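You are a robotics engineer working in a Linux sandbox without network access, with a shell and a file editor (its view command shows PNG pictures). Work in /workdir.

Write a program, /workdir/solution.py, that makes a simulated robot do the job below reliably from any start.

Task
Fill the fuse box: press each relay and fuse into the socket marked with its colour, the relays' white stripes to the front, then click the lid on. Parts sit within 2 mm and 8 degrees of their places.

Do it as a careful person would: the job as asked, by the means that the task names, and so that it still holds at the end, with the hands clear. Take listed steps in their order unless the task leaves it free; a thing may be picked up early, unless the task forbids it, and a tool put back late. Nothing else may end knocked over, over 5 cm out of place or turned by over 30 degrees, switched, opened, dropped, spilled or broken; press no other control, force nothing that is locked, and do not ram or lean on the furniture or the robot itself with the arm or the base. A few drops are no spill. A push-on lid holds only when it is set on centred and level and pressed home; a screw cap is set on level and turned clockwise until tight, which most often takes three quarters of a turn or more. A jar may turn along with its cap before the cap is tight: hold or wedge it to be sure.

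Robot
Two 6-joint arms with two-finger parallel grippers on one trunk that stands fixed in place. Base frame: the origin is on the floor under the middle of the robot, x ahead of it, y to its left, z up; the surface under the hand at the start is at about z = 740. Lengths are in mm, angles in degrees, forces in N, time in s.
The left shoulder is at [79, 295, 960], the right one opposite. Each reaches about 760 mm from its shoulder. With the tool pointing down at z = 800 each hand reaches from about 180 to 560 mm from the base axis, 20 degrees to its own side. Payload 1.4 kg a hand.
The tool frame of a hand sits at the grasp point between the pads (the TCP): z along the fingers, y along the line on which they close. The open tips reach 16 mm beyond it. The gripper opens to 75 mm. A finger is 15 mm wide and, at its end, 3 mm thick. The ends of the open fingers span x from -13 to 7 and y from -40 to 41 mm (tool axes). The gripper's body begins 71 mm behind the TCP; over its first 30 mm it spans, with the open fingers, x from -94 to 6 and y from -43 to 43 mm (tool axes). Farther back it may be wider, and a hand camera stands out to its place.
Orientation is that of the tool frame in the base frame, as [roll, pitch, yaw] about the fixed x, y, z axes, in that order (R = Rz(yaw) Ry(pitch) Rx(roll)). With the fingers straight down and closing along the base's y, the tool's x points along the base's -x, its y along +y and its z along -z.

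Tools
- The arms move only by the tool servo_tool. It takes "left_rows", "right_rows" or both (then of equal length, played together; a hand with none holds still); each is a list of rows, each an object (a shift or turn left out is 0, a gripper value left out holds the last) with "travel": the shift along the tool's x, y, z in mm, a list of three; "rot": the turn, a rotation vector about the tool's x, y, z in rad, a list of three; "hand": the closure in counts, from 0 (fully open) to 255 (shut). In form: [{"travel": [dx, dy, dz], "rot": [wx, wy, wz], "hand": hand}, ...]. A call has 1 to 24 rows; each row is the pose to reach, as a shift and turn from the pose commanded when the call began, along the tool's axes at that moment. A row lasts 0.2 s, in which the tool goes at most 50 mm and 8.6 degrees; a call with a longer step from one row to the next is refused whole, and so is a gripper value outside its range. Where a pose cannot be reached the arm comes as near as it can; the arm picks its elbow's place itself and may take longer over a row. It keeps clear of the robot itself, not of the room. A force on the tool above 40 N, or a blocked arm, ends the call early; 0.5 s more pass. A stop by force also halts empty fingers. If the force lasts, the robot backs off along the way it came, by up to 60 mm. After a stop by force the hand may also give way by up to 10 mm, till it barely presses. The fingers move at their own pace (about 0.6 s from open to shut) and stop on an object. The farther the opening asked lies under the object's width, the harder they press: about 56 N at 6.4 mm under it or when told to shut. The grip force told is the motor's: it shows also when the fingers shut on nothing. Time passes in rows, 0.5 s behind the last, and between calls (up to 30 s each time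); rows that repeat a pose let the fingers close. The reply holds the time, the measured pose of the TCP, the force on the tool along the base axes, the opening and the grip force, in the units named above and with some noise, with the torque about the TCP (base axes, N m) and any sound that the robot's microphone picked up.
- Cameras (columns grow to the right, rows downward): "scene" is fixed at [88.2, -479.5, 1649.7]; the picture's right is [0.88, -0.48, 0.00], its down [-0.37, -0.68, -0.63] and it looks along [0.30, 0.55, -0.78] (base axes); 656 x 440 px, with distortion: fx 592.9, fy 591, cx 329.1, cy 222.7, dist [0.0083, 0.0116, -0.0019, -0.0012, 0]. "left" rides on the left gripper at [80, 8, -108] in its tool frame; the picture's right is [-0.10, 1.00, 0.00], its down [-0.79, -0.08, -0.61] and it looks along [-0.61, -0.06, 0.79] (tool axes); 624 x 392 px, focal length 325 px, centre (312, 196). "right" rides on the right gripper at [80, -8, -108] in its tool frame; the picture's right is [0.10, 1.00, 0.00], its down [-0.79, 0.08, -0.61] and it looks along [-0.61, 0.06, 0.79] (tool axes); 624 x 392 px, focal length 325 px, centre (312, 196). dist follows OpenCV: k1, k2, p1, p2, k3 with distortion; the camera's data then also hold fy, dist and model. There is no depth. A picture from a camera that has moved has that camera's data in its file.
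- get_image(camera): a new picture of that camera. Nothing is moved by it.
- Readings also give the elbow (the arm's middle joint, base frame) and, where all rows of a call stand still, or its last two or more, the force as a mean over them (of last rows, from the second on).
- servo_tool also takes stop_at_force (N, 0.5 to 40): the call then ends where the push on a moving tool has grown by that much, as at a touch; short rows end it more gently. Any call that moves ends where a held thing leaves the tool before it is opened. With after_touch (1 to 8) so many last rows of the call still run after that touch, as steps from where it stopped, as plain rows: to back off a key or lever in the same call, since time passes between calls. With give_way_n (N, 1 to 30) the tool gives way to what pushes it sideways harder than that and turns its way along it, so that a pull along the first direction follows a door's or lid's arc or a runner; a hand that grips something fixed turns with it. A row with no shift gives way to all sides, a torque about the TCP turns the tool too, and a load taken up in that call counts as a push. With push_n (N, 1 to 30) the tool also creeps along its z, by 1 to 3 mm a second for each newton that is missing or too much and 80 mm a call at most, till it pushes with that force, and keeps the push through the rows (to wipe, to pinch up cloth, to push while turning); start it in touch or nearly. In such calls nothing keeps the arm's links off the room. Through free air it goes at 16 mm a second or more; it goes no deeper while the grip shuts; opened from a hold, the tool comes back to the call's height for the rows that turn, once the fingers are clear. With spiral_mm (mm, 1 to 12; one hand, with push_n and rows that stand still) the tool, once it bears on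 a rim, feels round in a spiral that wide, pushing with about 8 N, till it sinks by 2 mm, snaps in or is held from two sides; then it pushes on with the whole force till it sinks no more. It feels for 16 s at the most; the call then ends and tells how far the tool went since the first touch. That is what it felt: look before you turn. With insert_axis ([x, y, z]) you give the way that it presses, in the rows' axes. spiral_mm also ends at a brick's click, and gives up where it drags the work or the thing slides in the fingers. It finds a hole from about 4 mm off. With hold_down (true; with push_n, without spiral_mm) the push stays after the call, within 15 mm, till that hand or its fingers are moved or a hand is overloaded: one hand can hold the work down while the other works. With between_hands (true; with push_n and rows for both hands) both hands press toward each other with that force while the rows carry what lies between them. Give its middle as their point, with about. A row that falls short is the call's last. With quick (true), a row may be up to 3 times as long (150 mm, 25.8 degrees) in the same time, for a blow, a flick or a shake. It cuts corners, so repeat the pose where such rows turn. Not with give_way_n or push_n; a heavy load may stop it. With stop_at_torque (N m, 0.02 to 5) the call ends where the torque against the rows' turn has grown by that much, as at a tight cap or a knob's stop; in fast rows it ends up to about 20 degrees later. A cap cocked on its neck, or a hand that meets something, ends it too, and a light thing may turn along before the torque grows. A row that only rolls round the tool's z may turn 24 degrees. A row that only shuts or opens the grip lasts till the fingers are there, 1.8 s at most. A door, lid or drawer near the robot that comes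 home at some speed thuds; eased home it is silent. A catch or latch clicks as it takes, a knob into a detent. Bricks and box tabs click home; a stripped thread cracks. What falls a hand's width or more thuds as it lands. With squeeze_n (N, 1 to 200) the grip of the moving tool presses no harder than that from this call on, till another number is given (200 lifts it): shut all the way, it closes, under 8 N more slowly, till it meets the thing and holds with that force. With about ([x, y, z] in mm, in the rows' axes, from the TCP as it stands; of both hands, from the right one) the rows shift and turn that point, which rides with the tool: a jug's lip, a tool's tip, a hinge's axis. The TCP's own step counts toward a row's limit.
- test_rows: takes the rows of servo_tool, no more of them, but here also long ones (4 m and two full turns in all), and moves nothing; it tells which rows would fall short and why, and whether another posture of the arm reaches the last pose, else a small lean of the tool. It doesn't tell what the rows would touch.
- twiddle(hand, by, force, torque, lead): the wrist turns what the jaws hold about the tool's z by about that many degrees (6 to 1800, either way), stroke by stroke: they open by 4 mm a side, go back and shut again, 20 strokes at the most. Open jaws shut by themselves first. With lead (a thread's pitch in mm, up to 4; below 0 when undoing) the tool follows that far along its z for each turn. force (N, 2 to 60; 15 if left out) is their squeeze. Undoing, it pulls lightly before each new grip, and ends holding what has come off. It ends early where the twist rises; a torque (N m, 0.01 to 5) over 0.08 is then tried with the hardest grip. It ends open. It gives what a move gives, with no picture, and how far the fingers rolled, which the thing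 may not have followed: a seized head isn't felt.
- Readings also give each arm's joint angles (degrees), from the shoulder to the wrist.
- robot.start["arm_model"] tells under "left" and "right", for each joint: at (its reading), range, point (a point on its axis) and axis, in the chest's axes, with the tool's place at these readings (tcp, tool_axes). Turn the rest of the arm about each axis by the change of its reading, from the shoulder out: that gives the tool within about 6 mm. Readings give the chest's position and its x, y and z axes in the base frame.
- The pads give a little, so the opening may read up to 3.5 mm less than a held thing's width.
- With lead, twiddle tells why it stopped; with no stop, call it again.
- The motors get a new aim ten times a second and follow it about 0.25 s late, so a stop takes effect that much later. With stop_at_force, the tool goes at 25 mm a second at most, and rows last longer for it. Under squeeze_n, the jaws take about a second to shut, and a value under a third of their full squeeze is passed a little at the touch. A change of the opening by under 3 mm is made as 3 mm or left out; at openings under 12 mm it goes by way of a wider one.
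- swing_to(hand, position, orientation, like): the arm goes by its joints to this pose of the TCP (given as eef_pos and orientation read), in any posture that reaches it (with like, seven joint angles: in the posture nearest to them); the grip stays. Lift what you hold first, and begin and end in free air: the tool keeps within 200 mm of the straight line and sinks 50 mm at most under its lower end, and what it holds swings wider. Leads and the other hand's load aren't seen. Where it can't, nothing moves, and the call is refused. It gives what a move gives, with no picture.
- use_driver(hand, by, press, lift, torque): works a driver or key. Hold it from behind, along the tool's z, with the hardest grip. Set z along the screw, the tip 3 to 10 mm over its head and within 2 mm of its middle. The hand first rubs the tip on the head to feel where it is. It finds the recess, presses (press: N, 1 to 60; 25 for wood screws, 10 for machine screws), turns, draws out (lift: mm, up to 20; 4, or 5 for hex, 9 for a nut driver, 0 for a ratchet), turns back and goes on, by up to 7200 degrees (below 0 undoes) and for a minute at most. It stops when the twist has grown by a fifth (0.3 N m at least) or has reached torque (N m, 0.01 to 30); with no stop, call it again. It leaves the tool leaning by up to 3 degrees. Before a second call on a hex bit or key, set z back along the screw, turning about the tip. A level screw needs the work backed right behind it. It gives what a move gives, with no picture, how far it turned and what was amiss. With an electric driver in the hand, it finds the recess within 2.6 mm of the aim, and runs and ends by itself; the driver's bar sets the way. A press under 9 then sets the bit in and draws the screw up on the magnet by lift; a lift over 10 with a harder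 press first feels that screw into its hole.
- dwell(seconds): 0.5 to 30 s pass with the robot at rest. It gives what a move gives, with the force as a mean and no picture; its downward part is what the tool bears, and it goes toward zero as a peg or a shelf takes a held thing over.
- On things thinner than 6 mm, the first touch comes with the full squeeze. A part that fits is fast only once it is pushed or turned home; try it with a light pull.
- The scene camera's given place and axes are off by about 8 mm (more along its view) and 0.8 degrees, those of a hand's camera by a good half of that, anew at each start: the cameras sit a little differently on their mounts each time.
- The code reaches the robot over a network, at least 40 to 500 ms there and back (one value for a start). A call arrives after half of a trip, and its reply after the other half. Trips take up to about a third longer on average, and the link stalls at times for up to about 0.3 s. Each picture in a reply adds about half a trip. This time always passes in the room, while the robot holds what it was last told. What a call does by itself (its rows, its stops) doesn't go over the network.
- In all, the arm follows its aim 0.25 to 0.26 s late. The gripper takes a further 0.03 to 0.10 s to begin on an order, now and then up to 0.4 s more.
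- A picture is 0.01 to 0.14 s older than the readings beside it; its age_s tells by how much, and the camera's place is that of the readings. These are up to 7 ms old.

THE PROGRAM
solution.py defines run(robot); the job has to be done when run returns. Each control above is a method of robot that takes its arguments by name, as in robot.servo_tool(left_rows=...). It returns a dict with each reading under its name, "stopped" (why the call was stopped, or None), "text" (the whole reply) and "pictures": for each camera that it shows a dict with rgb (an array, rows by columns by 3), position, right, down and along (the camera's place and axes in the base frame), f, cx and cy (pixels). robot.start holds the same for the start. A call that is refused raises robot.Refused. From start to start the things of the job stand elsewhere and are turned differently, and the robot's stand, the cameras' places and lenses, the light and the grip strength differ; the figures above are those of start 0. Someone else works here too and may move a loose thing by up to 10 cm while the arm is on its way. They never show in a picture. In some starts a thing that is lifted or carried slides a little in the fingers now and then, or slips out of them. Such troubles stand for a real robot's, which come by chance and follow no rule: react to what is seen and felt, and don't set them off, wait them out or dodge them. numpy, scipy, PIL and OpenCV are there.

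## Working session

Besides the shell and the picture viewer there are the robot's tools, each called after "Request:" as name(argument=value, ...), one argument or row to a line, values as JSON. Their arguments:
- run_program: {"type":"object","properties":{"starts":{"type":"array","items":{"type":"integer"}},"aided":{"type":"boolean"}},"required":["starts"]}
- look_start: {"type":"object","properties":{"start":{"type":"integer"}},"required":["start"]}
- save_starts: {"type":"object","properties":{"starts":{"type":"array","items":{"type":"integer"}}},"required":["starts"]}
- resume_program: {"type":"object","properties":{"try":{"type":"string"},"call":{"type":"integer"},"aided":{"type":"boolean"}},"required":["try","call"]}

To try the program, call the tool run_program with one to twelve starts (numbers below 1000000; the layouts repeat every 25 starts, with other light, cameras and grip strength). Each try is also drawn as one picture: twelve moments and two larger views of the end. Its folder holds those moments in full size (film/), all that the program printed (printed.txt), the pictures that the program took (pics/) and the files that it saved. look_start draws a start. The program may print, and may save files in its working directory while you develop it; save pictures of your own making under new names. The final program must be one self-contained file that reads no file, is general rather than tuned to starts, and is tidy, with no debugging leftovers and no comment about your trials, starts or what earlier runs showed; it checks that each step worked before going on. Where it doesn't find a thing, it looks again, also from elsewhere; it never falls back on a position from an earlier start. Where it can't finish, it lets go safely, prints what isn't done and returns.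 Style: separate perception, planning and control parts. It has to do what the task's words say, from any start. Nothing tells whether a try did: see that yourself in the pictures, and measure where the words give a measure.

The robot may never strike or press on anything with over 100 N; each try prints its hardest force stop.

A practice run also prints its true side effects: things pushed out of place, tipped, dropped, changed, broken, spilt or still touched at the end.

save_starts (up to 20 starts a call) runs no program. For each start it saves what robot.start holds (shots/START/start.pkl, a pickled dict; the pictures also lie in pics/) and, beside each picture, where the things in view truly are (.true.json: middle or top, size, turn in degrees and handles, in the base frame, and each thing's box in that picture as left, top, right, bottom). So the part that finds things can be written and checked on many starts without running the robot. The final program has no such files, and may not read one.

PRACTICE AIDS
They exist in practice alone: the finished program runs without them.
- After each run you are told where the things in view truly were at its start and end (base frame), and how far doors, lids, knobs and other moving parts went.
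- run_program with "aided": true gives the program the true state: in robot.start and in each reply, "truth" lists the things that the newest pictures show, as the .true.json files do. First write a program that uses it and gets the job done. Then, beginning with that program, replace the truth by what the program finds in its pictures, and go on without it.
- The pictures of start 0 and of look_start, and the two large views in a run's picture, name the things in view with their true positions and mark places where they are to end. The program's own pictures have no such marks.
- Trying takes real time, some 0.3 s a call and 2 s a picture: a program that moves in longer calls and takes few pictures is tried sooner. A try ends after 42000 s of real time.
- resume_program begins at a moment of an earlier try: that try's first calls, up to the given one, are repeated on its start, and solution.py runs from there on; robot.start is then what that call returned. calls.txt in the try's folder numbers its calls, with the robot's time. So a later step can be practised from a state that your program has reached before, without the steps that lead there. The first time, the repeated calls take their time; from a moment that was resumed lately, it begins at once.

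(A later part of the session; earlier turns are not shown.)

Request:
run_program(
  starts=[4,20,1,2,3,7],
  aided=true,
)

```text
start 4: the program ran to its end; ended at 2595 s after 1094 calls; force stops 3, the hardest at 40 N; side effects: none; picture: runs/028_start4/film.png
truly, at the start (base frame, mm): grey relay middle [316.0, 321.0, 767.0], turned -73.0 degrees; black relay middle [334.0, 265.0, 767.0], turned -73.0 degrees; purple relay middle [363.0, 366.0, 767.0], turned -73.0 degrees; black relay middle [380.0, 310.0, 767.0], turned -73.0 degrees; grey relay middle [299.0, 376.0, 767.0], turned -73.0 degrees; orange fuse middle [589.0, -62.0, 744.0], turned -55.0 degrees; yellow fuse middle [292.0, -44.0, 765.0], turned -59.0 degrees; blue fuse middle [413.0, -132.0, 765.0], turned -59.0 degrees; green fuse middle [340.0, -123.0, 765.0], turned -59.0 degrees; red fuse middle [389.0, -93.0, 765.0], turned -59.0 degrees; yellow fuse middle [316.0, -84.0, 765.0], turned -59.0 degrees; orange fuse middle [366.0, -54.0, 765.0], turned -59.0 degrees; green fuse middle [364.0, -162.0, 765.0], turned -59.0 degrees; fuse box lid middle [590.0, 429.0, 773.0], turned -82.0 degrees; relay holder middle [344.0, 329.0, 750.0], turned -73.0 degrees; scrap tray middle [405.0, -670.0, 754.0], turned -90.0 degrees
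truly, at the end (base frame, mm): grey relay middle [553.0, 220.0, 784.0], turned -90.0 degrees; black relay middle [552.0, 170.0, 783.0], turned -90.0 degrees; purple relay middle [552.0, 120.0, 783.0], turned -90.0 degrees; black relay middle [552.0, 70.0, 784.0], turned -90.0 degrees; grey relay middle [552.0, 20.0, 784.0], turned -90.0 degrees; orange fuse middle [498.0, 227.0, 781.0], turned -90.0 degrees; yellow fuse middle [291.0, -45.0, 765.0], turned -60.0 degrees; blue fuse middle [498.0, 13.0, 781.0], turned -90.0 degrees; green fuse middle [335.0, -125.0, 765.0], turned -60.0 degrees; red fuse middle [387.0, -95.0, 765.0], turned -60.0 degrees; yellow fuse middle [498.0, 196.0, 781.0], turned 90.0 degrees; orange fuse middle [364.0, -56.0, 765.0], turned -60.0 degrees; green fuse middle [360.0, -164.0, 765.0], turned -60.0 degrees; fuse box lid middle [590.0, 429.0, 773.0], turned -82.0 degrees; relay holder middle [344.0, 329.0, 750.0], turned -73.0 degrees; scrap tray middle [405.0, -670.0, 754.0], turned -90.0 degrees
Setback: the yellow fuse slipped out of the fingers.
Setback: the blue fuse slipped out of the fingers.
Setback: the blue fuse wasn't found.
Setback: the green fuse doesn't go into fuse place 8 of the fuse box.
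Setback: the green fuse doesn't go into fuse place 8 of the fuse box.
Setback: the green fuse slipped out of the fingers.
Setback: the green fuse doesn't go into fuse place 8 of the fuse box.
Setback: the green fuse doesn't go into fuse place 8 of the fuse box.
Setback: the green fuse doesn't go into fuse place 8 of the fuse box.
Setback: the green fuse doesn't go into fuse place 8 of the fuse box.
Setback: the green fuse doesn't go into fuse place 8 of the fuse box.
Setback: the green fuse doesn't go into fuse place 8 of the fuse box.
Setback: the green fuse doesn't go into fuse place 8 of the fuse box.
Not done: fuse place 3 of the fuse box isn't filled; fuse place 4 of the fuse box isn't filled; fuse place 5 of the fuse box isn't filled; fuse place 6 of the fuse box isn't filled; fuse place 7 of the fuse box isn't filled; fuse place 8 of the fuse box isn't filled; the lid isn't on.

start 20: the program ran to its end; ended at 991 s after 508 calls; force stops 0; side effects: none; picture: runs/028_start20/film.png
truly, at the start (base frame, mm): grey relay middle [423.0, 257.0, 767.0], turned -62.0 degrees; black relay middle [450.0, 205.0, 767.0], turned -62.0 degrees; purple relay middle [461.0, 309.0, 767.0], turned -62.0 degrees; black relay middle [487.0, 258.0, 767.0], turned -62.0 degrees; grey relay middle [396.0, 308.0, 767.0], turned -62.0 degrees; orange fuse middle [607.0, -234.0, 765.0], turned -92.0 degrees; yellow fuse middle [483.0, -224.0, 744.0], turned 29.0 degrees; blue fuse middle [603.0, -372.0, 765.0], turned -92.0 degrees; green fuse middle [546.0, -325.0, 765.0], turned -92.0 degrees; red fuse middle [604.0, -326.0, 765.0], turned -92.0 degrees; yellow fuse middle [548.0, -279.0, 765.0], turned -92.0 degrees; orange fuse middle [606.0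, -280.0, 765.0], turned -92.0 degrees; green fuse middle [545.0, -370.0, 765.0], turned -92.0 degrees; fuse box lid middle [627.0, 308.0, 773.0], turned -91.0 degrees; relay holder middle [448.0, 270.0, 750.0], turned -62.0 degrees; scrap tray middle [405.0, -770.0, 754.0], turned -90.0 degrees
truly, at the end (base frame, mm): grey relay middle [551.0, 120.0, 785.0], turned -90.0 degrees; black relay middle [552.0, -30.0, 784.0], turned -89.0 degrees; purple relay middle [552.0, 20.0, 784.0], turned -90.0 degrees; black relay middle [552.0, 70.0, 784.0], turned -90.0 degrees; grey relay middle [552.0, -80.0, 784.0], turned -89.0 degrees; orange fuse middle [498.0, 127.0, 781.0], turned -90.0 degrees; yellow fuse middle [498.0, 96.0, 781.0], turned 90.0 degrees; blue fuse middle [498.0, 66.0, 781.0], turned -90.0 degrees; green fuse middle [498.0, 35.0, 781.0], turned -90.0 degrees; red fuse middle [498.0, 5.0, 781.0], turned -90.0 degrees; yellow fuse middle [498.0, -26.0, 781.0], turned -90.0 degrees; orange fuse middle [498.0, -56.0, 782.0], turned -90.0 degrees; green fuse middle [498.0, -87.0, 781.0], turned -90.0 degrees; fuse box lid middle [520.0, 20.0, 801.0], turned -90.0 degrees; relay holder middle [448.0, 270.0, 750.0], turned -62.0 degrees; fuse holder middle [576.0, -302.0, 750.0], turned -92.0 degrees
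Setback: the yellow fuse slipped out of the fingers.
Setback: the black relay slipped out of the fingers.
Setback: the grey relay slipped out of the fingers.
Setback: the lid doesn't click on.
All relays and fuses are in and the lid is on.

start 1: the program ran to its end; ended at 1907 s after 836 calls; force stops 0; side effects: none; picture: runs/028_start1/film.png
truly, at the start (base frame, mm): grey relay middle [409.0, 232.0, 767.0], turned -52.0 degrees; black relay middle [444.0, 186.0, 767.0], turned -52.0 degrees; purple relay middle [436.0, 291.0, 767.0], turned -52.0 degrees; black relay middle [472.0, 245.0, 767.0], turned -52.0 degrees; grey relay middle [373.0, 278.0, 767.0], turned -52.0 degrees; orange fuse middle [590.0, -174.0, 765.0], turned -97.0 degrees; yellow fuse middle [532.0, -167.0, 765.0], turned -97.0 degrees; blue fuse middle [573.0, -311.0, 765.0], turned -97.0 degrees; green fuse middle [521.0, -259.0, 765.0], turned -97.0 degrees; red fuse middle [578.0, -266.0, 765.0], turned -97.0 degrees; yellow fuse middle [527.0, -213.0, 765.0], turned -97.0 degrees; orange fuse middle [584.0, -220.0, 765.0], turned -97.0 degrees; green fuse middle [515.0, -304.0, 765.0], turned -97.0 degrees; fuse box lid middle [609.0, 353.0, 773.0], turned -93.0 degrees; relay holder middle [431.0, 250.0, 750.0], turned -52.0 degrees; fuse holder middle [553.0, -239.0, 750.0], turned -97.0 degrees
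truly, at the end (base frame, mm): grey relay middle [627.0, -145.0, 754.0], turned 110.0 degrees; black relay middle [552.0, -30.0, 784.0], turned -91.0 degrees; purple relay middle [552.0, 20.0, 784.0], turned -90.0 degrees; black relay middle [552.0, 70.0, 784.0], turned -90.0 degrees; grey relay middle [552.0, -80.0, 784.0], turned -90.0 degrees; orange fuse middle [498.0, 127.0, 781.0], turned -90.0 degrees; yellow fuse middle [498.0, 96.0, 781.0], turned 90.0 degrees; blue fuse middle [498.0, 66.0, 781.0], turned -90.0 degrees; green fuse middle [498.0, 35.0, 781.0], turned -90.0 degrees; red fuse middle [498.0, 5.0, 781.0], turned -90.0 degrees; fuse box lid middle [609.0, 353.0, 773.0], turned -93.0 degrees; relay holder middle [431.0, 250.0, 750.0], turned -52.0 degrees; fuse holder middle [552.0, -239.0, 750.0], turned -97.0 degrees; scrap tray middle [405.0, -770.0, 754.0], turned -90.0 degrees
Setback: the grey relay slipped out of the fingers.
Setback: the grey relay wasn't found.
Setback: the yellow fuse slipped out of the fingers.
Setback: the yellow fuse slipped out of the fingers.
Setback: the grey relay wasn't found.
Setback: the grey relay has moved.
Setback: the grey relay has moved.
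Not done: relay place 1 of the fuse box isn't filled; the lid isn't on.

start 2: the program ran to its end; ended at 4439 s after 1834 calls; force stops 43, the hardest at 43 N; side effects: none; picture: runs/028_start2/film.png
truly, at the start (base frame, mm): grey relay middle [348.0, 370.0, 767.0], turned -102.0 degrees; black relay middle [336.0, 313.0, 767.0], turned -102.0 degrees; purple relay middle [410.0, 386.0, 767.0], turned -102.0 degrees; black relay middle [398.0, 329.0, 767.0], turned -102.0 degrees; grey relay middle [360.0, 426.0, 767.0], turned -102.0 degrees; orange fuse middle [467.0, -116.0, 765.0], turned -104.0 degrees; yellow fuse middle [411.0, -102.0, 765.0], turned -104.0 degrees; blue fuse middle [434.0, -250.0, 765.0], turned -104.0 degrees; green fuse middle [389.0, -192.0, 765.0], turned -104.0 degrees; red fuse middle [445.0, -205.0, 765.0], turned -104.0 degrees; yellow fuse middle [400.0, -147.0, 765.0], turned -104.0 degrees; orange fuse middle [456.0, -161.0, 765.0], turned -104.0 degrees; green fuse middle [378.0, -236.0, 765.0], turned -104.0 degrees; fuse box lid middle [620.0, 404.0, 773.0], turned -97.0 degrees; relay holder middle [376.0, 364.0, 750.0], turned -102.0 degrees; fuse holder middle [422.0, -176.0, 750.0], turned -104.0 degrees
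truly, at the end (base frame, mm): grey relay middle [552.0, -30.0, 784.0], turned -90.0 degrees; black relay middle [552.0, 120.0, 784.0], turned -90.0 degrees; purple relay middle [552.0, 70.0, 783.0], turned -89.0 degrees; black relay middle [552.0, 20.0, 783.0], turned -91.0 degrees; grey relay middle [552.0, 170.0, 783.0], turned -90.0 degrees; orange fuse middle [498.0, 177.0, 781.0], turned -90.0 degrees; yellow fuse middle [498.0, 146.0, 781.0], turned -90.0 degrees; blue fuse middle [498.0, 116.0, 781.0], turned -90.0 degrees; green fuse middle [498.0, 85.0, 781.0], turned -90.0 degrees; red fuse middle [441.0, -207.0, 765.0], turned -105.0 degrees; yellow fuse middle [398.0, -147.0, 765.0], turned -105.0 degrees; orange fuse middle [523.0, 65.0, 780.0], turned -23.0 degrees; green fuse middle [374.0, -236.0, 765.0], turned -105.0 degrees; fuse box lid middle [620.0, 404.0, 773.0], turned -97.0 degrees; relay holder middle [376.0, 364.0, 750.0], turned -102.0 degrees; fuse holder middle [420.0, -178.0, 750.0], turned -105.0 degrees
Setback: the grey relay slipped out of the fingers.
Setback: the grey relay slipped out of the fingers.
Setback: the orange fuse slipped out of the fingers.
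Setback: the fingers missed the orange fuse.
Setback: the orange fuse wasn't found.
Setback: the red fuse doesn't go into fuse place 5 of the fuse box.
Setback: the red fuse doesn't go into fuse place 5 of the fuse box.
Setback: the red fuse doesn't go into fuse place 5 of the fuse box.
Setback: the red fuse doesn't go into fuse place 5 of the fuse box.
Setback: the red fuse doesn't go into fuse place 5 of the fuse box.
Setback: the red fuse doesn't go into fuse place 5 of the fuse box.
Setback: the red fuse doesn't go into fuse place 5 of the fuse box.
Setback: the red fuse doesn't go into fuse place 5 of the fuse box.
Setback: the red fuse doesn't go into fuse place 5 of the fuse box.
Setback: the red fuse doesn't go into fuse place 5 of the fuse box.
Setback: the red fuse doesn't go into fuse place 5 of the fuse box.
Setback: the red fuse doesn't go into fuse place 5 of the fuse box.
Not done: fuse place 5 of the fuse box isn't filled; fuse place 6 of the fuse box isn't filled; fuse place 7 of the fuse box isn't filled; fuse place 8 of the fuse box isn't filled; the lid isn't on.

start 3: the program ran to its end; ended at 1170 s after 537 calls; force stops 0; side effects: none; picture: runs/028_start3/film.png
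truly, at the start (base frame, mm): grey relay middle [326.0, 277.0, 767.0], turned -69.0 degrees; black relay middle [346.0, 223.0, 767.0], turned -69.0 degrees; purple relay middle [369.0, 325.0, 767.0], turned -69.0 degrees; black relay middle [390.0, 271.0, 767.0], turned -69.0 degrees; grey relay middle [305.0, 331.0, 767.0], turned -69.0 degrees; orange fuse middle [364.0, -85.0, 765.0], turned -68.0 degrees; yellow fuse middle [310.0, -107.0, 765.0], turned -68.0 degrees; blue fuse middle [416.0, -214.0, 765.0], turned -68.0 degrees; green fuse middle [345.0, -192.0, 765.0], turned -68.0 degrees; red fuse middle [398.0, -171.0, 765.0], turned -68.0 degrees; yellow fuse middle [327.0, -150.0, 765.0], turned -68.0 degrees; orange fuse middle [381.0, -128.0, 765.0], turned -68.0 degrees; green fuse middle [362.0, -235.0, 765.0], turned -68.0 degrees; fuse box lid middle [561.0, 395.0, 773.0], turned -69.0 degrees; fuse holder middle [363.0, -160.0, 750.0], turned -68.0 degrees; relay holder middle [353.0, 287.0, 750.0], turned -69.0 degrees
truly, at the end (base frame, mm): grey relay middle [552.0, 170.0, 783.0], turned -90.0 degrees; black relay middle [552.0, 120.0, 784.0], turned -90.0 degrees; purple relay middle [552.0, 70.0, 783.0], turned -90.0 degrees; black relay middle [552.0, 20.0, 783.0], turned -91.0 degrees; grey relay middle [552.0, -30.0, 784.0], turned -90.0 degrees; orange fuse middle [498.0, 177.0, 781.0], turned -90.0 degrees; yellow fuse middle [498.0, 24.0, 781.0], turned -90.0 degrees; blue fuse middle [498.0, 116.0, 781.0], turned -90.0 degrees; green fuse middle [498.0, -37.0, 781.0], turned -90.0 degrees; red fuse middle [498.0, 55.0, 781.0], turned -90.0 degrees; yellow fuse middle [498.0, 146.0, 781.0], turned -90.0 degrees; orange fuse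 middle [498.0, -6.0, 781.0], turned -90.0 degrees; green fuse middle [498.0, 85.0, 781.0], turned -90.0 degrees; fuse box lid middle [520.0, 70.0, 801.0], turned -90.0 degrees; relay holder middle [353.0, 287.0, 750.0], turned -69.0 degrees; fuse holder middle [363.0, -161.0, 750.0], turned -68.0 degrees
Setback: the grey relay slipped out of the fingers.
Setback: the grey relay has moved.
Setback: the grey relay has moved.
Setback: the grey relay has moved.
Setback: the grey relay has moved.
Setback: the grey relay slipped out of the fingers.
Setback: the black relay slipped out of the fingers.
All relays and fuses are in and the lid is on.

start 7: the program ran to its end; ended at 825 s after 472 calls; force stops 0; side effects: none; picture: runs/028_start7/film.png
truly, at the start (base frame, mm): grey relay middle [441.0, 302.0, 767.0], turned -104.0 degrees; black relay middle [427.0, 246.0, 767.0], turned -104.0 degrees; purple relay middle [504.0, 317.0, 767.0], turned -104.0 degrees; black relay middle [490.0, 260.0, 767.0], turned -104.0 degrees; grey relay middle [454.0, 359.0, 767.0], turned -104.0 degrees; orange fuse middle [536.0, -232.0, 765.0], turned -107.0 degrees; yellow fuse middle [481.0, -215.0, 765.0], turned -107.0 degrees; blue fuse middle [496.0, -364.0, 765.0], turned -107.0 degrees; green fuse middle [454.0, -303.0, 765.0], turned -107.0 degrees; red fuse middle [509.0, -320.0, 765.0], turned -107.0 degrees; yellow fuse middle [467.0, -259.0, 765.0], turned -107.0 degrees; orange fuse middle [523.0, -276.0, 765.0], turned -107.0 degrees; green fuse middle [440.0, -347.0, 765.0], turned -107.0 degrees; fuse box lid middle [622.0, 333.0, 773.0], turned -91.0 degrees; relay holder middle [469.0, 295.0, 750.0], turned -104.0 degrees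; fuse holder middle [488.0, -289.0, 750.0], turned -107.0 degrees
truly, at the end (base frame, mm): grey relay middle [552.0, 120.0, 784.0], turned -91.0 degrees; black relay middle [552.0, -30.0, 784.0], turned -91.0 degrees; purple relay middle [552.0, 20.0, 784.0], turned -91.0 degrees; black relay middle [552.0, 70.0, 783.0], turned -91.0 degrees; grey relay middle [551.0, -80.0, 784.0], turned -90.0 degrees; orange fuse middle [498.0, 127.0, 781.0], turned 90.0 degrees; yellow fuse middle [498.0, 96.0, 781.0], turned -90.0 degrees; blue fuse middle [498.0, 66.0, 781.0], turned -90.0 degrees; green fuse middle [498.0, 35.0, 781.0], turned -90.0 degrees; red fuse middle [498.0, 5.0, 781.0], turned -90.0 degrees; yellow fuse middle [498.0, -26.0, 781.0], turned -90.0 degrees; orange fuse middle [498.0, -56.0, 781.0], turned -90.0 degrees; green fuse middle [498.0, -87.0, 781.0], turned -90.0 degrees; fuse box lid middle [520.0, 20.0, 801.0], turned -90.0 degrees; relay holder middle [469.0, 295.0, 750.0], turned -104.0 degrees; fuse holder middle [488.0, -289.0, 750.0], turned -107.0 degrees
Setback: the grey relay slipped out of the fingers.
Setback: the orange fuse slipped out of the fingers.
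Setback: the orange fuse slipped out of the fingers.
All relays and fuses are in and the lid is on.
```

```bash
cd /workdir; python dev/dig.py 028_start1 028_start3 028_start20 028_start7 | cut -c1-210
```

```text
===== /workdir/runs/028_start1
[37 76s] DROP grey relay row 6 [569.63 -79.34 836.88]
[38 78s] PRINT Setback: the grey relay slipped out of the fingers.
[44 88s]   identify [ 642.93 -108.32  740.  ] None
[48 94s]   identify [ 546.19 -189.9   756.19] None
[60 124s]   identify [623.62 -90.9  740.  ] None
[66 140s]   identify [ 490.98 -195.57  740.  ] None
[68 148s]   identify [ 665.3  -231.26  740.  ] None
[70 153s]   identify [688.95 121.71 740.  ] None
[72 156s]   identify [402.31 224.44 757.29] None
[76 169s]   identify [ 637.22 -134.78  740.  ] None
[78 172s]   identify [ 584.89 -286.02  758.78] None
[86 185s]   identify [554.41 168.59 740.  ] None
[92 198s]   identify [449.18 220.52 758.95] None
[94 207s]   identify [381.5  309.91 758.95] None
[96 213s] STRAY grey relay None [([609.0, -122.0, 754.0], 103.0, 90)]
[96 213s] PRINT Setback: the grey relay wasn't found.
[98 216s] FOUND relay holder ['grey', None, 'black', 'purple', 'black']
[236 455s] DROP yellow fuse row 3 [ 545.47 -166.77  796.72]
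[237 456s] PRINT Setback: the yellow fuse slipped out of the fingers.
[239 459s] FOUND fuse holder ['yellow', 'yellow', 'green', 'green', None, 'orange', 'red', 'blue']
[267 507s]   took [ 0.45 -1.07  2.89 -0.   -0.28 -0.36] gap 7.9
[269 510s] DROP yellow fuse row 2 [501.27  97.61 851.13]
[270 511s] PRINT Setback: the yellow fuse slipped out of the fingers.
[274 517s]   identify [499.5   35.14 776.96] [499.66  36.17 778.97   0.     0.   178.28]
[274 517s] STRAY yellow fuse (array([499.66,  36.17, 778.97,   0.  ,   0.  , 178.28]), 'pins', array([-0.03, -1.  , -0.  ])) [([498.0, 29.0, 780.0], -105.0, 90)]
[274 517s] REGRASP ('left', 30.0, 'yaw -92 lean 45', '->', 'fuse place 3 of the fuse box', np.float64(16.23691560833157))
[289 556s] FELT [-0.    0.   -0.31  0.    0.    0.  ]
[437 800s]   identify [ 644.47 -122.2   740.  ] None
[450 826s]   identify [ 662.34 -224.62  740.  ] None
[452 828s]   identify [437.59 183.21 758.27] None
[454 840s]   identify [464.96 238.1  758.27] None
[456 850s]   identify [404.41 227.35 758.27] None
[458 861s]   identify [431.75 282.07 758.27] None
[460 875s]   identify [371.2  271.34 758.27] None
[465 894s]   identify [630.24 -98.35 740.  ] None
[469 903s]   identify [ 611.66 -159.56  755.5 ] None
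[473 912s]   identify [ 453.26 -113.02  740.  ] None
[475 915s]   identify [ 596.37 -114.79  740.  ] None
[481 929s]   identify [551.36 173.15 740.  ] None
[483 935s]   identify [461.95 264.71 760.42] None
[489 952s] STRAY grey relay None [([609.0, -122.0, 754.0], 103.0, 90)]
[489 952s] PRINT Setback: the grey relay wasn't found.
[491 955s] FOUND relay holder [None, None, None, None, None]
[496 964s]   identify [ 643.38 -120.76  740.  ] None
[509 989s]   identify [ 666.17 -230.38  740.  ] None
[511 992s]   identify [438.23 180.57 757.04] None
[513 1004s]   identify [690.71 164.37 740.  ] None
[515 1007s]   identify [465.37 235.38 757.04] None
[517 1016s]   identify [404.88 224.49 757.04] None
[519 1028s]   identify [432.   279.05 757.04] None
[521 1041s]   identify [371.61 268.39 757.04] None
[526 1060s]   identify [631.12 -98.95 740.  ] None
[530 1069s]   identify [ 611.8  -159.14  755.82] None
[534 1078s]   identify [ 453.97 -115.45  740.  ] None
[536 1082s]   identify [ 601.92 -109.39  740.  ] [ 623.94 -115.45  739.19   -0.     -0.   -162.1 ]
[536 1082s] STRAY grey relay (array([ 623.94, -115.45,  739.19,   -0.  ,   -0.  , -162.1 ]), 'pins', array([ 0.31, -0.95, -0.  ])) [([609.0, -122.0, 754.0], 103.0, 90)]
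[536 1082s] REGRASP None
[536 1082s] DRAG right yaw 30 lean 40 [18.12 67.61  0.  ]
[559 1136s]   identify [630.89 -99.07 740.  ] None
[566 1152s]   identify [ 662.92 -226.09  740.  ] None
[568 1154s]   identify [437.98 180.72 756.96] None
[570 1167s]   identify [464.84 235.59 756.96] None
[572 1176s]   identify [404.45 224.77 756.96] None
[574 1184s]   identify [431.59 279.26 756.96] None
[576 1197s]   identify [371.14 268.64 756.96] None
[584 1217s]   identify [ 600.81 -109.08  740.  ] [ 628.98 -123.38  737.58   -0.     -0.   -169.63]
[584 1217s] STRAY grey relay (array([ 628.98, -123.38,  737.58,   -0.  ,   -0.  , -169.63]), 'pins', array([ 0.18, -0.98, -0.  ])) [([617.0, -135.0, 754.0], 97.0, 90)]
[584 1217s] REGRASP None
[584 1217s] DRAG right yaw 30 lean 40 [18.12 67.61  0.  ]
[607 1269s]   identify [ 630.9  -100.44  740.  ] None
[614 1285s]   identify [ 663.61 -227.43  740.  ] None
[616 1288s]   identify [437.73 180.51 756.5 ] None
[618 1300s]   identify [464.85 235.41 756.5 ] None
[620 1311s]   identify [404.35 224.61 756.5 ] None
[622 1320s]   identify [431.54 279.06 756.5 ] None
[624 1334s]   identify [371.06 268.57 756.5 ] None
[633 1358s]   identify [632.93 -55.67 740.  ] None
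[635 1362s]   identify [ 601.36 -109.32  740.  ] [ 627.95 -127.16  736.13   -0.     -0.   -178.99]
[635 1362s] STRAY grey relay (array([ 627.95, -127.16,  736.13,   -0.  ,   -0.  , -178.99]), 'pins', array([ 0.02, -1.  , -0.  ])) [([620.0, -140.0, 754.0], 92.0, 90)]
[635 1362s] REGRASP None
[635 1362s] DRAG right yaw 30 lean 40 [18.12 67.61  0.  ]
[658 1419s]   identify [630.52 -97.65 740.  ] None
[665 1436s]   identify [ 663.78 -227.43  740.  ] None
[667 1438s]   identify [438.19 180.21 757.15] None
[669 1449s]   identify [465.23 234.92 757.15] None
[671 1458s]   identify [404.68 224.16 757.15] None
[673 1466s]   identify [431.94 278.67 757.15] None
[675 1478s]   identify [371.39 267.93 757.15] None
[683 1498s]   identify [ 602.28 -109.19  740.  ] [ 625.16 -127.92  736.29   -0.     -0.   -171.43]
[683 1498s] STRAY grey relay (array([ 625.16, -127.92,  736.29,   -0.  ,   -0.  , -171.43]), 'pins', array([ 0.15, -0.99, -0.  ])) [([618.0, -141.0, 754.0], 94.0, 90)]
[683 1498s] REGRASP None
[683 1498s] DRAG right yaw 30 lean 40 [18.12 67.61  0.  ]
[698 1535s]   identify [ 588.74 -149.81  748.25] [ 629.99 -127.86  736.34   -0.     -0.   -166.23]
[698 1535s] STRAY grey relay (array([ 629.99, -127.86,  736.34,   -0.  ,   -0.  , -166.23]), 'pins', array([ 0.24, -0.97, -0.  ])) [([621.0, -141.0, 754.0], 97.0, 90)]
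[698 1535s] REGRASP None
[698 1535s] DRAG right yaw 30 lean 40 [18.12 67.61  0.  ]
[713 1568s]   identify [ 572.66 -148.12  764.1 ] [ 627.98 -134.77  734.48   -0.     -0.   -164.59]
[713 1568s] STRAY grey relay (array([ 627.98, -134.77,  734.48,   -0.  ,   -0.  , -164.59]), 'pins', array([ 0.27, -0.96, -0.  ])) [([626.0, -149.0, 754.0], 101.0, 90)]
[713 1568s] REGRASP None
[713 1568s] DRAG right yaw 30 lean 40 [18.12 67.61  0.  ]
[717 1582s] PRINT Setback: the grey relay has moved.
[717 1582s] REGRASP None
[717 1582s] DRAG right yaw 30 lean 40 [-18.12  67.61   0.  ]
[721 1592s]   see grey relay right [ 633.67 -138.87  734.81    0.     -0.   -165.22] sup 0.67 98 sag [ 1.52 -1.9 ]
[730 1609s]   identify [ 623.85 -120.88  740.  ] None
[732 1613s]   identify [ 671.06 -206.    740.  ] None
[738 1622s]   identify [ 584.98 -150.99  748.43] None
[742 1632s]   identify [ 634.85 -158.09  740.  ] None
[751 1652s]   identify [689.78 165.86 740.  ] None
[753 1655s]   identify [438.06 180.53 756.89] None
[755 1665s]   identify [465.29 235.35 756.89] None
[757 1674s]   identify [404.66 224.53 756.89] None
[759 1683s]   identify [431.76 278.94 756.89] None
[761 1696s]   identify [371.49 268.45 756.89] None
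[769 1718s]   identify [ 594.05 -116.87  740.  ] [ 628.09 -131.45  734.29   -0.     -0.   -162.96]
[769 1718s] STRAY grey relay (array([ 628.09, -131.45,  734.29,   -0.  ,   -0.  , -162.96]), 'pins', array([ 0.29, -0.96, -0.  ])) [([626.0, -144.0, 754.0], 102.0, 90)]
[769 1718s] REGRASP None
[769 1718s] DRAG right yaw 30 lean 40 [18.12 67.61  0.  ]
[773 1736s] PRINT Setback: the grey relay has moved.
[773 1736s] REGRASP None
[773 1736s] DRAG right yaw 30 lean 40 [18.12 67.61  0.  ]
[786 1762s]   identify [ 560.43 -141.88  760.66] None
[794 1775s]   identify [ 631.06 -159.91  740.  ] None
[800 1791s]   identify [630.4  -98.65 740.  ] None
[807 1808s]   identify [ 662.57 -226.25  740.  ] None
[809 1810s]   identify [437.82 180.49 756.86] None
[811 1820s]   identify [464.96 235.36 756.86] None
[813 1829s]   identify [404.45 224.39 756.86] None
[815 1838s]   identify [431.55 278.94 756.86] None
[817 1852s]   identify [371.15 268.31 756.86] None
[825 1872s]   identify [ 595.39 -116.05  740.  ] [ 626.87 -135.49  733.41   -0.     -0.   -161.31]
[825 1872s] STRAY grey relay (array([ 626.87, -135.49,  733.41,   -0.  ,   -0.  , -161.31]), 'pins', array([ 0.32, -0.95, -0.  ])) [([626.0, -147.0, 754.0], 104.0, 90)]
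[825 1872s] REGRASP None
[825 1872s] DRAG right yaw 30 lean 40 [18.12 67.61  0.  ]
[836 1908s] PRINT Not done: relay place 1 of the fuse box isn't filled; the lid isn't on.
[836 1908s] END cpu 654 pictures 320
entries [1, 1, 1, 1, 1, 1, 1, 1, 2, 2, 1, 1, 1, 1, 1, 1, 1]
===== /workdir/runs/028_start20
[12 29s] FOUND fuse holder [None, 'yellow', 'green', 'green', 'orange', 'orange', 'red', 'blue']
[18 41s]   identify [ 483.11 -232.29  740.  ] [ 473.22 -234.56  747.11    0.      0.     29.1 ]
[18 41s] STRAY yellow fuse (array([ 473.22, -234.56,  747.11,    0.  ,    0.  ,   29.1 ]), 'pins', array([-0.49,  0.87, -0.  ])) [([483.0, -224.0, 744.0], 29.0, 90)]
[18 41s] REGRASP ('right', 30.0, 'yaw 119 lean -22', '->', (array([ 370. , -161. ,  744.5]), array([-0., -1., -0.]), 'yaw -90 lean -22'), np.float64(-4.8091650626011955))
[34 92s]   identify [ 374.2  -147.67  740.  ] [ 372.69 -149.7   745.55    0.      0.    179.79]
[34 92s] STRAY yellow fuse (array([ 372.69, -149.7 ,  745.55,    0.  ,    0.  ,  179.79]), 'pins', array([-0., -1., -0.])) [([383.0, -148.0, 744.0], 88.0, 90)]
[34 92s] REGRASP ('left', 30.0, 'yaw -90 lean 45', '->', 'fuse place 4 of the fuse box', np.float64(7.1908349373988045))
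[39 116s]   see yellow fuse left [ 381.41 -159.21  745.23    0.     -0.    179.31] sup 0.69 36 sag [-2.62 -1.17]
[50 138s] FELT [0.   0.   0.49 0.   0.   0.  ]
[74 182s]   seat fuse place 2 of the fuse box (yellow) yellow rise 6.2 False
[81 191s] DROP yellow fuse row 3 [501.15  87.55 823.7 ]
[82 193s] PRINT Setback: the yellow fuse slipped out of the fingers.
[86 200s]   identify [500.08 117.12 777.62] [500.56 117.14 776.3    0.     0.   168.25]
[86 200s] STRAY yellow fuse (array([500.56, 117.14, 776.3 ,   0.  ,   0.  , 168.25]), 'pins', array([-0.2 , -0.98, -0.  ])) [([498.0, 120.0, 780.0], -88.0, 90)]
[86 200s] REGRASP ('left', 30.0, 'yaw -102 lean 45', '->', 'fuse place 4 of the fuse box', np.float64(8.533180356970803))
[101 242s] FELT [-0.    0.   -2.15  0.    0.    0.  ]
[109 258s]   seat fuse place 4 of the fuse box (green) yellow rise 5.9 False
[118 273s]   held [ 0.37 -0.17  3.26 -0.49  1.51  0.68] sup 0.68 32
[120 276s]   held [ 0.17 -0.26  3.39 -0.67  1.22 -0.13] sup 0.67 33
[122 281s]   held [ 0.9  -0.21  3.38 -0.45  0.66  0.5 ] sup 0.79 37
[125 286s]   seat fuse place 2 of the fuse box (yellow) yellow rise 5.7 False
[193 407s] DROP black relay row 2 [492.34 123.21 859.7 ]
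[194 408s] PRINT Setback: the black relay slipped out of the fingers.
[196 411s] FOUND relay holder [None, 'grey', 'black', 'purple', 'black']
[283 565s] DROP grey relay row 0 [443.17 233.5  858.77]
[284 566s] PRINT Setback: the grey relay slipped out of the fingers.
[286 568s] FOUND relay holder [None, 'grey', None, None, None]
[302 596s]   held [-0.19  0.17 -3.72 -0.16  4.1   0.03] sup 0.88 96
[337 666s]   held [ 0.43 -0.29  2.83  0.27 -4.55  0.24] sup 0.80 43
[468 897s]   see fuse box left [518.5   10.63 777.63  -0.    -0.     0.38] sup 0.69 704 sag [-2.15 -0.47]
[484 938s] PRINT Setback: the lid doesn't click on.
[508 991s] PRINT All relays and fuses are in and the lid is on.
[508 991s] END cpu 132 pictures 170
entries [1, 1, 1, 1, 2, 1, 1, 1, 1, 2, 1, 2, 1, 1, 1, 1, 1, 1, 1, 1]
===== /workdir/runs/028_start3
[3 7s] FOUND fuse box [None, 'black', 'purple', 'black', 'grey', None, None, None, None, 'red', 'yellow', 'orange', 'green']
[24 60s] DROP grey relay row 12 [551.89  22.54 839.99]
[25 62s] PRINT Setback: the grey relay slipped out of the fingers.
[27 66s] FOUND relay holder ['grey', None, 'black', 'purple', 'black']
[33 78s]   identify [528.47  80.41 777.99] [529.08  82.95 776.7    0.     0.   174.99]
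[33 78s] STRAY grey relay (array([529.08,  82.95, 776.7 ,   0.  ,   0.  , 174.99]), 'pins', array([-0.09, -1.  , -0.  ])) [([527.0, 79.0, 790.0], 172.0, 90)]
[33 78s] REGRASP ('left', 28.0, 'yaw -95 lean 45', '->', (array([350.,  40., 752.]), array([-0., -0., -1.]), 'yaw -150 lean -45'), 24.0)
[35 99s] PRINT Setback: the grey relay has moved.
[35 99s] REGRASP None
[35 99s] DRAG left yaw -45 lean 24 [-67.61 -18.12   0.  ]
[37 111s] PRINT Setback: the grey relay has moved.
[37 111s] REGRASP ('left', 28.0, 'yaw -94 lean 45', '->', (array([350.,  40., 752.]), array([-0., -0., -1.]), 'yaw -150 lean -45'), 24.0)
[41 132s]   see grey relay left [540.94  86.23 778.82  -0.     0.   172.87] sup 0.68 76 sag [ 0.68 -2.95]
[41 132s] PRINT Setback: the grey relay has moved.
[41 132s] REGRASP ('left', 28.0, 'yaw -97 lean 45', '->', (array([350.,  40., 752.]), array([-0., -0., -1.]), 'yaw -150 lean -45'), np.float64(17.249203907069457))
[45 152s]   see grey relay left [533.98  80.65 775.96  -0.    -0.   173.3 ] sup 0.63 69 sag [-0.74 -3.29]
[45 152s] PRINT Setback: the grey relay has moved.
[45 152s] REGRASP ('left', 28.0, 'yaw -97 lean 45', '->', (array([350.,  40., 752.]), array([-0., -0., -1.]), 'yaw -150 lean -45'), np.float64(20.453747426098346))
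[47 170s]   see grey relay left [531.67  79.87 776.96  -0.    -0.   174.38] sup 0.69 79 sag [-0.67 -2.69]
[49 172s]   see grey relay left [532.18  86.94 774.09  -0.     0.   174.49] sup 0.61 71 sag [ 0.92 -2.35]
[61 203s]   identify [374.13  47.89 740.  ] [364.21  44.21 737.52   0.     0.   -58.68]
[61 203s] STRAY grey relay (array([364.21,  44.21, 737.52,   0.  ,   0.  , -58.68]), 'pins', array([-0., -0., -1.])) [([353.0, 47.0, 759.0], -152.0, 0)]
[61 203s] REGRASP ('left', 28.0, 'yaw -59 lean 22', '->', 'relay place 1 of the fuse box', 36.0)
[77 243s]   seat relay place 1 of the fuse box (grey) grey rise 8.0 False
[122 323s] DROP grey relay row 1 [549.74  20.41 823.12]
[123 325s] PRINT Setback: the grey relay slipped out of the fingers.
[127 331s]   identify [550.64  26.31 778.01] [554.53  24.72 776.7    0.     0.     4.8 ]
[127 331s] STRAY grey relay (array([554.53,  24.72, 776.7 ,   0.  ,   0.  ,   4.8 ]), 'pins', array([-0., -0., -1.])) [([557.0, 22.0, 795.0], -89.0, 0)]
[127 331s] REGRASP ('left', 28.0, 'yaw 5 lean 30', '->', 'relay place 2 of the fuse box', 36.0)
[226 528s] DROP black relay row 2 [428.78 182.47 858.95]
[227 529s] PRINT Setback: the black relay slipped out of the fingers.
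[229 532s] FOUND relay holder [None, None, 'black', None, None]
[272 620s]   took [-1.54  0.07 -3.96 -0.28  0.22 -0.13] gap 8.1
[463 1010s]   seat fuse place 7 of the fuse box (orange) yellow rise 10.9 False
[477 1040s]   held [ 1.86 -0.25 -1.19 -0.1  -5.   -0.38] sup 0.79 55
[482 1050s]   pressed False [(476, 8.6), (478, 25.1), (479, 27.5), (480, 31.3), (481, 35.5), (482, 9.7)]
[537 1170s] PRINT All relays and fuses are in and the lid is on.
[537 1170s] END cpu 167 pictures 178
entries [1, 1, 1, 1, 1, 1, 1, 1, 1, 1, 1, 1, 1, 1, 1, 1, 1, 1, 1, 4, 2, 2]
===== /workdir/runs/028_start7
[43 83s]   held [ 2.35 -0.29 -1.66 -0.15 -5.41  0.47] sup 0.93 112
[121 210s] DROP grey relay row 4 [517.98 176.93 859.36]
[122 211s] PRINT Setback: the grey relay slipped out of the fingers.
[124 213s] FOUND relay holder [None, None, None, None, None]
[130 225s]   identify [478.94 267.19 758.26] [469.43 255.06 756.5    0.     0.    -9.38]
[130 225s] STRAY grey relay (array([469.43, 255.06, 756.5 ,   0.  ,   0.  ,  -9.38]), 'pins', array([-0., -0., -1.])) []
[130 225s] REGRASP ('left', 28.0, 'yaw -9 lean 22', '->', 'relay place 1 of the fuse box', 36.0)
[146 266s]   seat relay place 1 of the fuse box (grey) grey rise 7.1 False
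[173 312s] DROP orange fuse row 8 [498.57  35.34 847.31]
[174 313s] PRINT Setback: the orange fuse slipped out of the fingers.
[176 316s] FOUND fuse holder ['yellow', 'yellow', 'green', 'green', None, 'orange', 'red', 'blue']
[181 326s]   identify [487.8    8.52 776.65] [ 488.23    5.98  777.31   -0.     -0.   -149.52]
[181 326s] STRAY orange fuse (array([ 488.23,    5.98,  777.31,   -0.  ,   -0.  , -149.52]), 'pins', array([ 0.51, -0.86, -0.  ])) [([491.0, -1.0, 780.0], -128.0, 90)]
[181 326s] REGRASP ('left', 30.0, 'yaw -60 lean 45', '->', 'fuse place 1 of the fuse box', np.float64(24.058754379370825))
[185 338s]   see orange fuse left [ 490.09    2.11  780.12   -0.     -0.   -148.95] sup 0.69 36 sag [-0.2  -1.27]
[196 358s] FELT [-0.   -0.   -2.82  0.    0.    0.  ]
[204 373s]   seat fuse place 1 of the fuse box (orange) orange rise 2.6 False
[213 387s]   held [ 0.98 -0.26  6.15  0.21  0.07  0.02] sup 0.92 56
[215 390s]   held [ 1.41 -0.2   5.84 -0.01  0.16  0.43] sup 0.98 61
[217 394s]   held [ 0.81 -0.32  6.26  0.12  0.11 -0.01] sup 0.92 55
[220 399s]   seat fuse place 1 of the fuse box (orange) orange rise 8.3 False
[232 414s] DROP orange fuse row 2 [494.41 129.43 814.23]
[233 415s] PRINT Setback: the orange fuse slipped out of the fingers.
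[251 448s]   identify [536.47 206.69 740.  ] None
[257 458s]   identify [518.09 110.71 766.23] [499.03 128.79 775.54   0.     0.     1.1 ]
[257 458s] STRAY orange fuse (array([499.03, 128.79, 775.54,   0.  ,   0.  ,   1.1 ]), 'pins', array([-0., -0., -1.])) [([499.0, 127.0, 792.0], 90.0, 0)]
[257 458s] REGRASP ('left', 9.0, 'yaw 1 lean 15', '->', 'fuse place 1 of the fuse box', 36.0)
[273 487s]   seat fuse place 1 of the fuse box (orange) orange rise 8.1 False
[472 825s] PRINT All relays and fuses are in and the lid is on.
[472 825s] END cpu 107 pictures 159
entries [1, 1, 2, 1, 1, 1, 1, 1, 1, 1, 1, 2, 1, 1, 1, 1, 1, 2, 1]
```

```bash
cd /workdir; awk -F'[][ ]' '$2>=452' runs/028_start20/trace.txt | cut -c1-200; echo; awk -F'[][ ]' '$2>=462 && $2<=500' runs/028_start3/trace.txt | cut -c1-200
```

```text
[452 870s] REPLY ['heard: snap']
[453 872s]   pressed True [(446, 1.8), (448, 1.4), (450, 2.7), (452, 16.2), (453, -1.1)]
[456 875s]   see fuse box right [504.1   20.57 781.34   0.     0.     2.3 ] sup 0.90 996 sag [-0.81  4.21]
[456 875s]   seat fuse place 8 of the fuse box (green) green rise 0.0 True
[458 879s]   see lid left [629.13 299.36 781.99   0.    -0.    -1.72] sup 0.85 187 sag [-2.36 -0.87]
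[458 879s] FOUND lid []
[460 882s]   see lid left [630.7  300.41 782.95  -0.     0.    -1.21] sup 0.90 226 sag [-2.19 -1.01]
[462 884s]   see lid left [629.78 300.84 784.13  -0.     0.    -1.64] sup 0.77 192 sag [-1.94 -1.21]
[464 888s]   took [-2.32 -0.76  0.09  0.14  0.3   0.07] gap 67.7
[468 897s]   held [ 1.08  0.41 -0.1   0.25 -0.33  0.06] sup 0.69 149
[468 897s]   see fuse box left [518.5   10.63 777.63  -0.    -0.     0.38] sup 0.69 704 sag [-2.15 -0.47]
[470 903s]   held [ 1.09  0.42 -0.12  0.26 -0.24  0.11] sup 0.72 154
[470 903s]   see fuse box left [518.96   9.45 778.85   0.     0.     0.25] sup 0.80 1145 sag [-1.97 -0.56]
[472 909s]   held [ 0.97  0.41 -0.09  0.19 -0.07 -0.01] sup 0.71 153
[472 909s]   inbox [ 1.75 -2.17 44.57 -0.54 -0.3   0.21] F [-5.4  3.9  2.4] lead [-2.2   1.93 -7.06]
[474 912s]   held [ 0.88  0.4  -0.08  0.25  0.18 -0.1 ] sup 0.72 156
[474 912s]   see fuse box left [518.94   9.89 779.23  -0.    -0.     0.35] sup 0.79 1066 sag [-2.   -0.57]
[476 919s]   held [ 0.56  0.41 -0.02  0.24  1.03 -0.16] sup 0.72 154
[476 919s]   inbox [-0.22 -2.43 44.46 -0.53 -0.14  0.16] F [ 3.  -2.6  5.3] lead [-1.79  0.94 -6.59]
[478 922s]   held [ 0.52  0.36  0.    0.1  -0.2  -1.2 ] sup 0.72 153
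[478 922s]   see fuse box left [519.11  10.55 779.    -0.    -0.     0.4 ] sup 0.77 1015 sag [-2.02 -0.45]
[480 928s]   held [ 0.45  0.4  -0.04  0.24  1.07 -0.18] sup 0.70 150
[480 928s]   inbox [-1.13 -1.27 44.56 -0.23  0.34  0.49] F [-4.6  4.5  1.4] lead [-0.08  0.18 -7.15]
[482 932s]   held [ 0.58  0.39 -0.09  0.3   1.31 -0.13] sup 0.72 155
[482 932s]   see fuse box left [519.5   10.58 779.02   0.     0.     0.48] sup 0.77 1051 sag [-1.99 -0.57]
[484 938s]   held [ 0.6   0.39 -0.08  0.26  1.19 -0.17] sup 0.71 153
[484 938s]   inbox [-2.39 -0.4  42.48 -0.28 -0.14 -0.42] F [-1.   1.2  1. ] lead [ 1.27  0.27 -5.22]
[484 938s] PRINT Setback: the lid doesn't click on.
[490 952s]   see lid left [630.84 301.97 782.71  -0.     0.    -1.24] sup 0.86 186 sag [-2.29 -0.81]
[490 952s] FOUND lid []
[492 954s]   see lid left [632.84 302.93 782.93  -0.     0.    -0.71] sup 0.90 222 sag [-2.25 -1.02]
[494 956s]   see lid left [633.37 302.44 782.85  -0.     0.    -0.69] sup 0.86 215 sag [-2.38 -1.09]
[496 961s]   took [-1.13 -0.04 -1.34  0.27  0.45 -0.09] gap 67.7
[499 966s]   held [-0.43  0.73  0.    0.35  0.33 -0.2 ] sup 0.85 182
[499 966s]   see fuse box left [518.01  10.4  777.66  -0.    -0.     0.35] sup 0.76 755 sag [-2.19 -0.43]
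[501 972s]   held [-1.09 -0.27  0.33  0.38  0.25 -0.04] sup 0.73 157
[501 972s]   see fuse box left [519.17  10.16 777.91   0.     0.     0.4 ] sup 0.77 1012 sag [-2.01 -0.66]
[503 978s]   held [-1.23 -0.28  0.37  0.3   0.52 -0.15] sup 0.69 149
[503 978s]   inbox [-1.45 -0.2  37.24 -0.18 -0.1   0.01] F [ 3.3 -2.8  5.6] lead [-1.01 -0.95 -0.79]
[504 982s] REPLY ['heard: snap']
[505 983s]   pressed True [(498, -1.5), (500, 0.7), (502, 5.6), (504, 17.4), (505, 1.4)]
[508 991s] PRINT All relays and fuses are in and the lid is on.
[508 991s] END cpu 132 pictures 170

[463 1010s]   see fuse box right [505.12  81.9  780.56   0.    -0.     4.38] sup 0.92 1195 sag [1.5  2.24]
[463 1010s]   seat fuse place 7 of the fuse box (orange) yellow rise 10.9 False
[463 1010s] CARRY left yellow from fuse box (-22.55, -76.2) to fuse place 6 of the fuse box lean 28 room 39
[466 1020s]   see fuse box left [514.89  70.49 777.21   0.    -0.     3.59] sup 0.94 871 sag [0.12 0.89]
[468 1022s]   see fuse box left [514.43  69.99 777.77  -0.     0.     3.43] sup 0.94 1097 sag [0.22 0.81]
[470 1027s]   took [-1.15 -0.38  0.46  0.17  0.26 -0.39] gap 7.9
[473 1031s]   held [ 1.35 -0.07 -1.21  0.22 -4.44 -0.26] sup 0.78 53
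[473 1031s]   see fuse box left [517.57  71.56 777.23  -0.     0.     3.51] sup 0.95 1225 sag [0.38 0.73]
[475 1034s]   held [ 0.89 -0.23  2.25 -0.07 -3.96 -0.86] sup 0.81 56
[475 1034s]   see fuse box left [516.9   71.94 777.44  -0.     0.     3.39] sup 0.93 1125 sag [0.65 0.97]
[477 1040s]   held [ 1.86 -0.25 -1.19 -0.1  -5.   -0.38] sup 0.79 55
[477 1040s]   inbox [-21.34 -46.21   5.74  -0.49  -1.49  -0.04] F [ 2.8 -2.7  8.6] lead [-1.26  0.06 -2.37]
[477 1040s] ENTRY fuse left aimed 2 [-7.    3.63] [ 1.21 -0.49  5.74 -0.49 -1.49 -0.04]
[482 1050s]   pressed False [(476, 8.6), (478, 25.1), (479, 27.5), (480, 31.3), (481, 35.5), (482, 9.7)]
[485 1054s]   held [ 0.56 -0.11 -0.32  0.26 -0.62 -0.49] sup 0.76 50
[485 1054s]   see fuse box left [516.9   71.43 777.55   0.    -0.     3.35] sup 0.93 1119 sag [0.63 0.99]
[487 1060s]   held [ 0.74 -0.21 -0.16 -0.15 -1.21 -0.44] sup 0.85 56
[487 1060s]   inbox [-23.27 -46.15   6.65  -0.48  -0.68  -0.3 ] F [ 2.7 -3.4  4.4] lead [-0.22 -0.03 -0.24]
[487 1060s] ENTRY fuse left aimed 2 [-7.    3.63] [-0.72 -0.43  6.65 -0.48 -0.68 -0.3 ]
[488 1063s] REPLY ['heard: snap']
[489 1065s]   pressed True [(482, 9.7), (483, -15.5), (484, 1.1), (486, 4.4), (488, 18.9), (489, 3.2)]
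[492 1069s]   see fuse box left [517.96  72.15 778.21   0.    -0.     3.7 ] sup 0.93 1267 sag [0.38 0.74]
[492 1069s]   seat fuse place 6 of the fuse box (yellow) yellow rise 0.0 True
[492 1069s] CARRY right orange from fuse holder (29, 23) to fuse place 7 of the fuse box lean 24 room 41
[495 1077s]   see fuse holder right [ 354.79 -147.56  762.55   -0.      0.     25.1 ] sup 1.00 139 sag [3.17 2.48]
[497 1080s]   see fuse holder right [ 355.05 -148.9   762.13    0.     -0.     25.02] sup 0.99 174 sag [3.08 2.51]
[499 1084s]   took [-0.71  0.25  0.18  0.17  0.09  0.13] gap 7.9
```

```bash
cd /workdir; for d in runs/01[5-9]* runs/02[0-8]*; do [ -f $d/trace.txt ] || continue; n=$(grep -n "FOUND lid" $d/trace.txt | tail -1 | cut -d: -f1); [ -z "$n" ] && continue; tail -n +$n $d/trace.txt | grep -q "CARRY\|STRAY" && continue; echo "== $d"; tail -n +$n $d/trace.txt | grep "inbox\|pressed" | cut -c1-170; done
```

```text
== runs/020_start10
[402 720s]   inbox [-1.41  0.03 38.09 -0.12 -0.3   0.01] F [-5.1  2.8 -1. ] lead [ 0.15 -1.03 -1.6 ]
[405 726s]   pressed True [(399, -0.8), (401, -1.0), (403, 14.1), (404, 17.7), (405, -5.9)]
== runs/020_start13
[325 585s]   inbox [-0.93  0.15 37.17  0.12 -0.13  0.08] F [ 4.3 -1.6  4.4] lead [ 0.08 -0.26 -1.51]
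[328 591s]   pressed True [(322, 0.4), (324, 4.4), (326, 16.1), (327, 21.6), (328, 1.2)]
== runs/020_start16
[317 541s]   inbox [-0.56 -0.3  36.83 -0.04 -0.4   0.21] F [-2.3  2.2  0.6] lead [-0.68  0.05 -0.72]
[319 546s]   pressed True [(312, -3.5), (314, -0.6), (316, 0.6), (318, 16.1), (319, 0.4)]
== runs/020_start3
[383 767s]   inbox [-0.75 -0.72 37.82 -0.03 -0.44  0.06] F [-3.6  1.8 -1.1] lead [ 0.61  0.24 -1.54]
[386 774s]   pressed True [(380, -1.2), (382, -1.1), (384, 13.0), (385, 19.9), (386, -5.1)]
== runs/020_start5
[368 623s]   inbox [-0.56 -0.34 37.19 -0.09 -0.21 -0.  ] F [ 3.3 -2.4  3.5] lead [-0.24  0.66 -1.3 ]
[370 628s]   pressed True [(363, -1.9), (365, -1.7), (367, 3.5), (369, 16.8), (370, -2.2)]
== runs/020_start6
[364 624s]   inbox [-0.74 -0.47 38.38 -0.16 -0.11  0.23] F [-3.7  1.4 -0.5] lead [-0.4   0.14 -1.93]
[367 630s]   pressed True [(361, -1.4), (363, -0.5), (365, 13.0), (366, 18.4), (367, -3.4)]
== runs/020_start9
[317 593s]   inbox [-0.85 -0.47 38.49 -0.01  0.18 -0.12] F [-5.6  3.8 -1.2] lead [ 0.08 -0.1  -1.61]
[320 600s]   pressed True [(314, -0.4), (316, -1.2), (318, 14.0), (319, 16.7), (320, -5.1)]
== runs/025_start1
[368 672s]   inbox [-0.54 -0.64 36.93  0.12 -0.28  0.25] F [ 4.7 -3.1  5. ] lead [-0.21  0.64 -0.97]
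[370 677s]   pressed True [(363, -2.7), (365, -2.6), (367, 5.0), (369, 16.5), (370, 3.0)]
== runs/025_start13
[347 666s]   inbox [-0.63  0.34 37.05 -0.03  0.02  0.02] F [-2.6  2.1  0.9] lead [ 0.43  0.79 -0.71]
[350 673s]   pressed True [(344, -0.4), (346, 0.9), (348, 18.0), (349, 21.8), (350, -0.3)]
== runs/025_start16
[343 627s]   inbox [-0.66 -0.45 37.35  0.13 -0.06  0.13] F [ 0.1  0.3 -0.8] lead [-0.7   0.31 -1.33]
[345 632s]   pressed True [(338, -2.7), (340, -0.8), (342, -0.8), (344, 12.8), (345, -2.1)]
== runs/025_start20
[400 823s]   inbox [-1.79 -0.24 37.62 -0.17 -0.28 -0.31] F [-4.6  4.3  3.6] lead [ 0.61  0.43 -0.9 ]
[402 828s]   pressed True [(395, 0.2), (397, 0.0), (399, 3.6), (401, 16.6), (402, 0.0)]
== runs/025_start4
[472 1042s]   inbox [-0.36  0.08 38.12  0.51  1.27  0.07] F [-7.6  3.9  5.3] lead [-0.76 -0.32 -1.45]
[474 1048s]   pressed True [(467, -1.3), (469, 0.6), (471, 5.3), (473, 20.8), (474, 2.3)]
== runs/025_start7
[354 652s]   inbox [-0.84 -0.43 38.38 -0.01 -0.19  0.09] F [ 1.2  0.8 -0.1] lead [-0.01  0.49 -2.13]
[357 658s]   pressed True [(351, -1.1), (353, -0.1), (355, 12.8), (356, 17.2), (357, -5.4)]
== runs/028_start20
[503 978s]   inbox [-1.45 -0.2  37.24 -0.18 -0.1   0.01] F [ 3.3 -2.8  5.6] lead [-1.01 -0.95 -0.79]
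[505 983s]   pressed True [(498, -1.5), (500, 0.7), (502, 5.6), (504, 17.4), (505, 1.4)]
== runs/028_start3
[532 1157s]   inbox [-1.57 -1.07 38.22  0.81 -0.65  0.6 ] F [-6.   3.2  2.8] lead [ 0.21 -0.02 -1.06]
[534 1162s]   pressed True [(527, -2.8), (529, -1.2), (531, 2.8), (533, 16.9), (534, -0.2)]
== runs/028_start7
[467 812s]   inbox [-0.86 -0.95 37.19  0.21 -0.41  0.16] F [-0.9  0.4  1. ] lead [-1.31 -0.65 -0.91]
[469 817s]   pressed True [(462, -2.4), (464, 0.4), (466, 1.0), (468, 15.2), (469, -1.5)]
```

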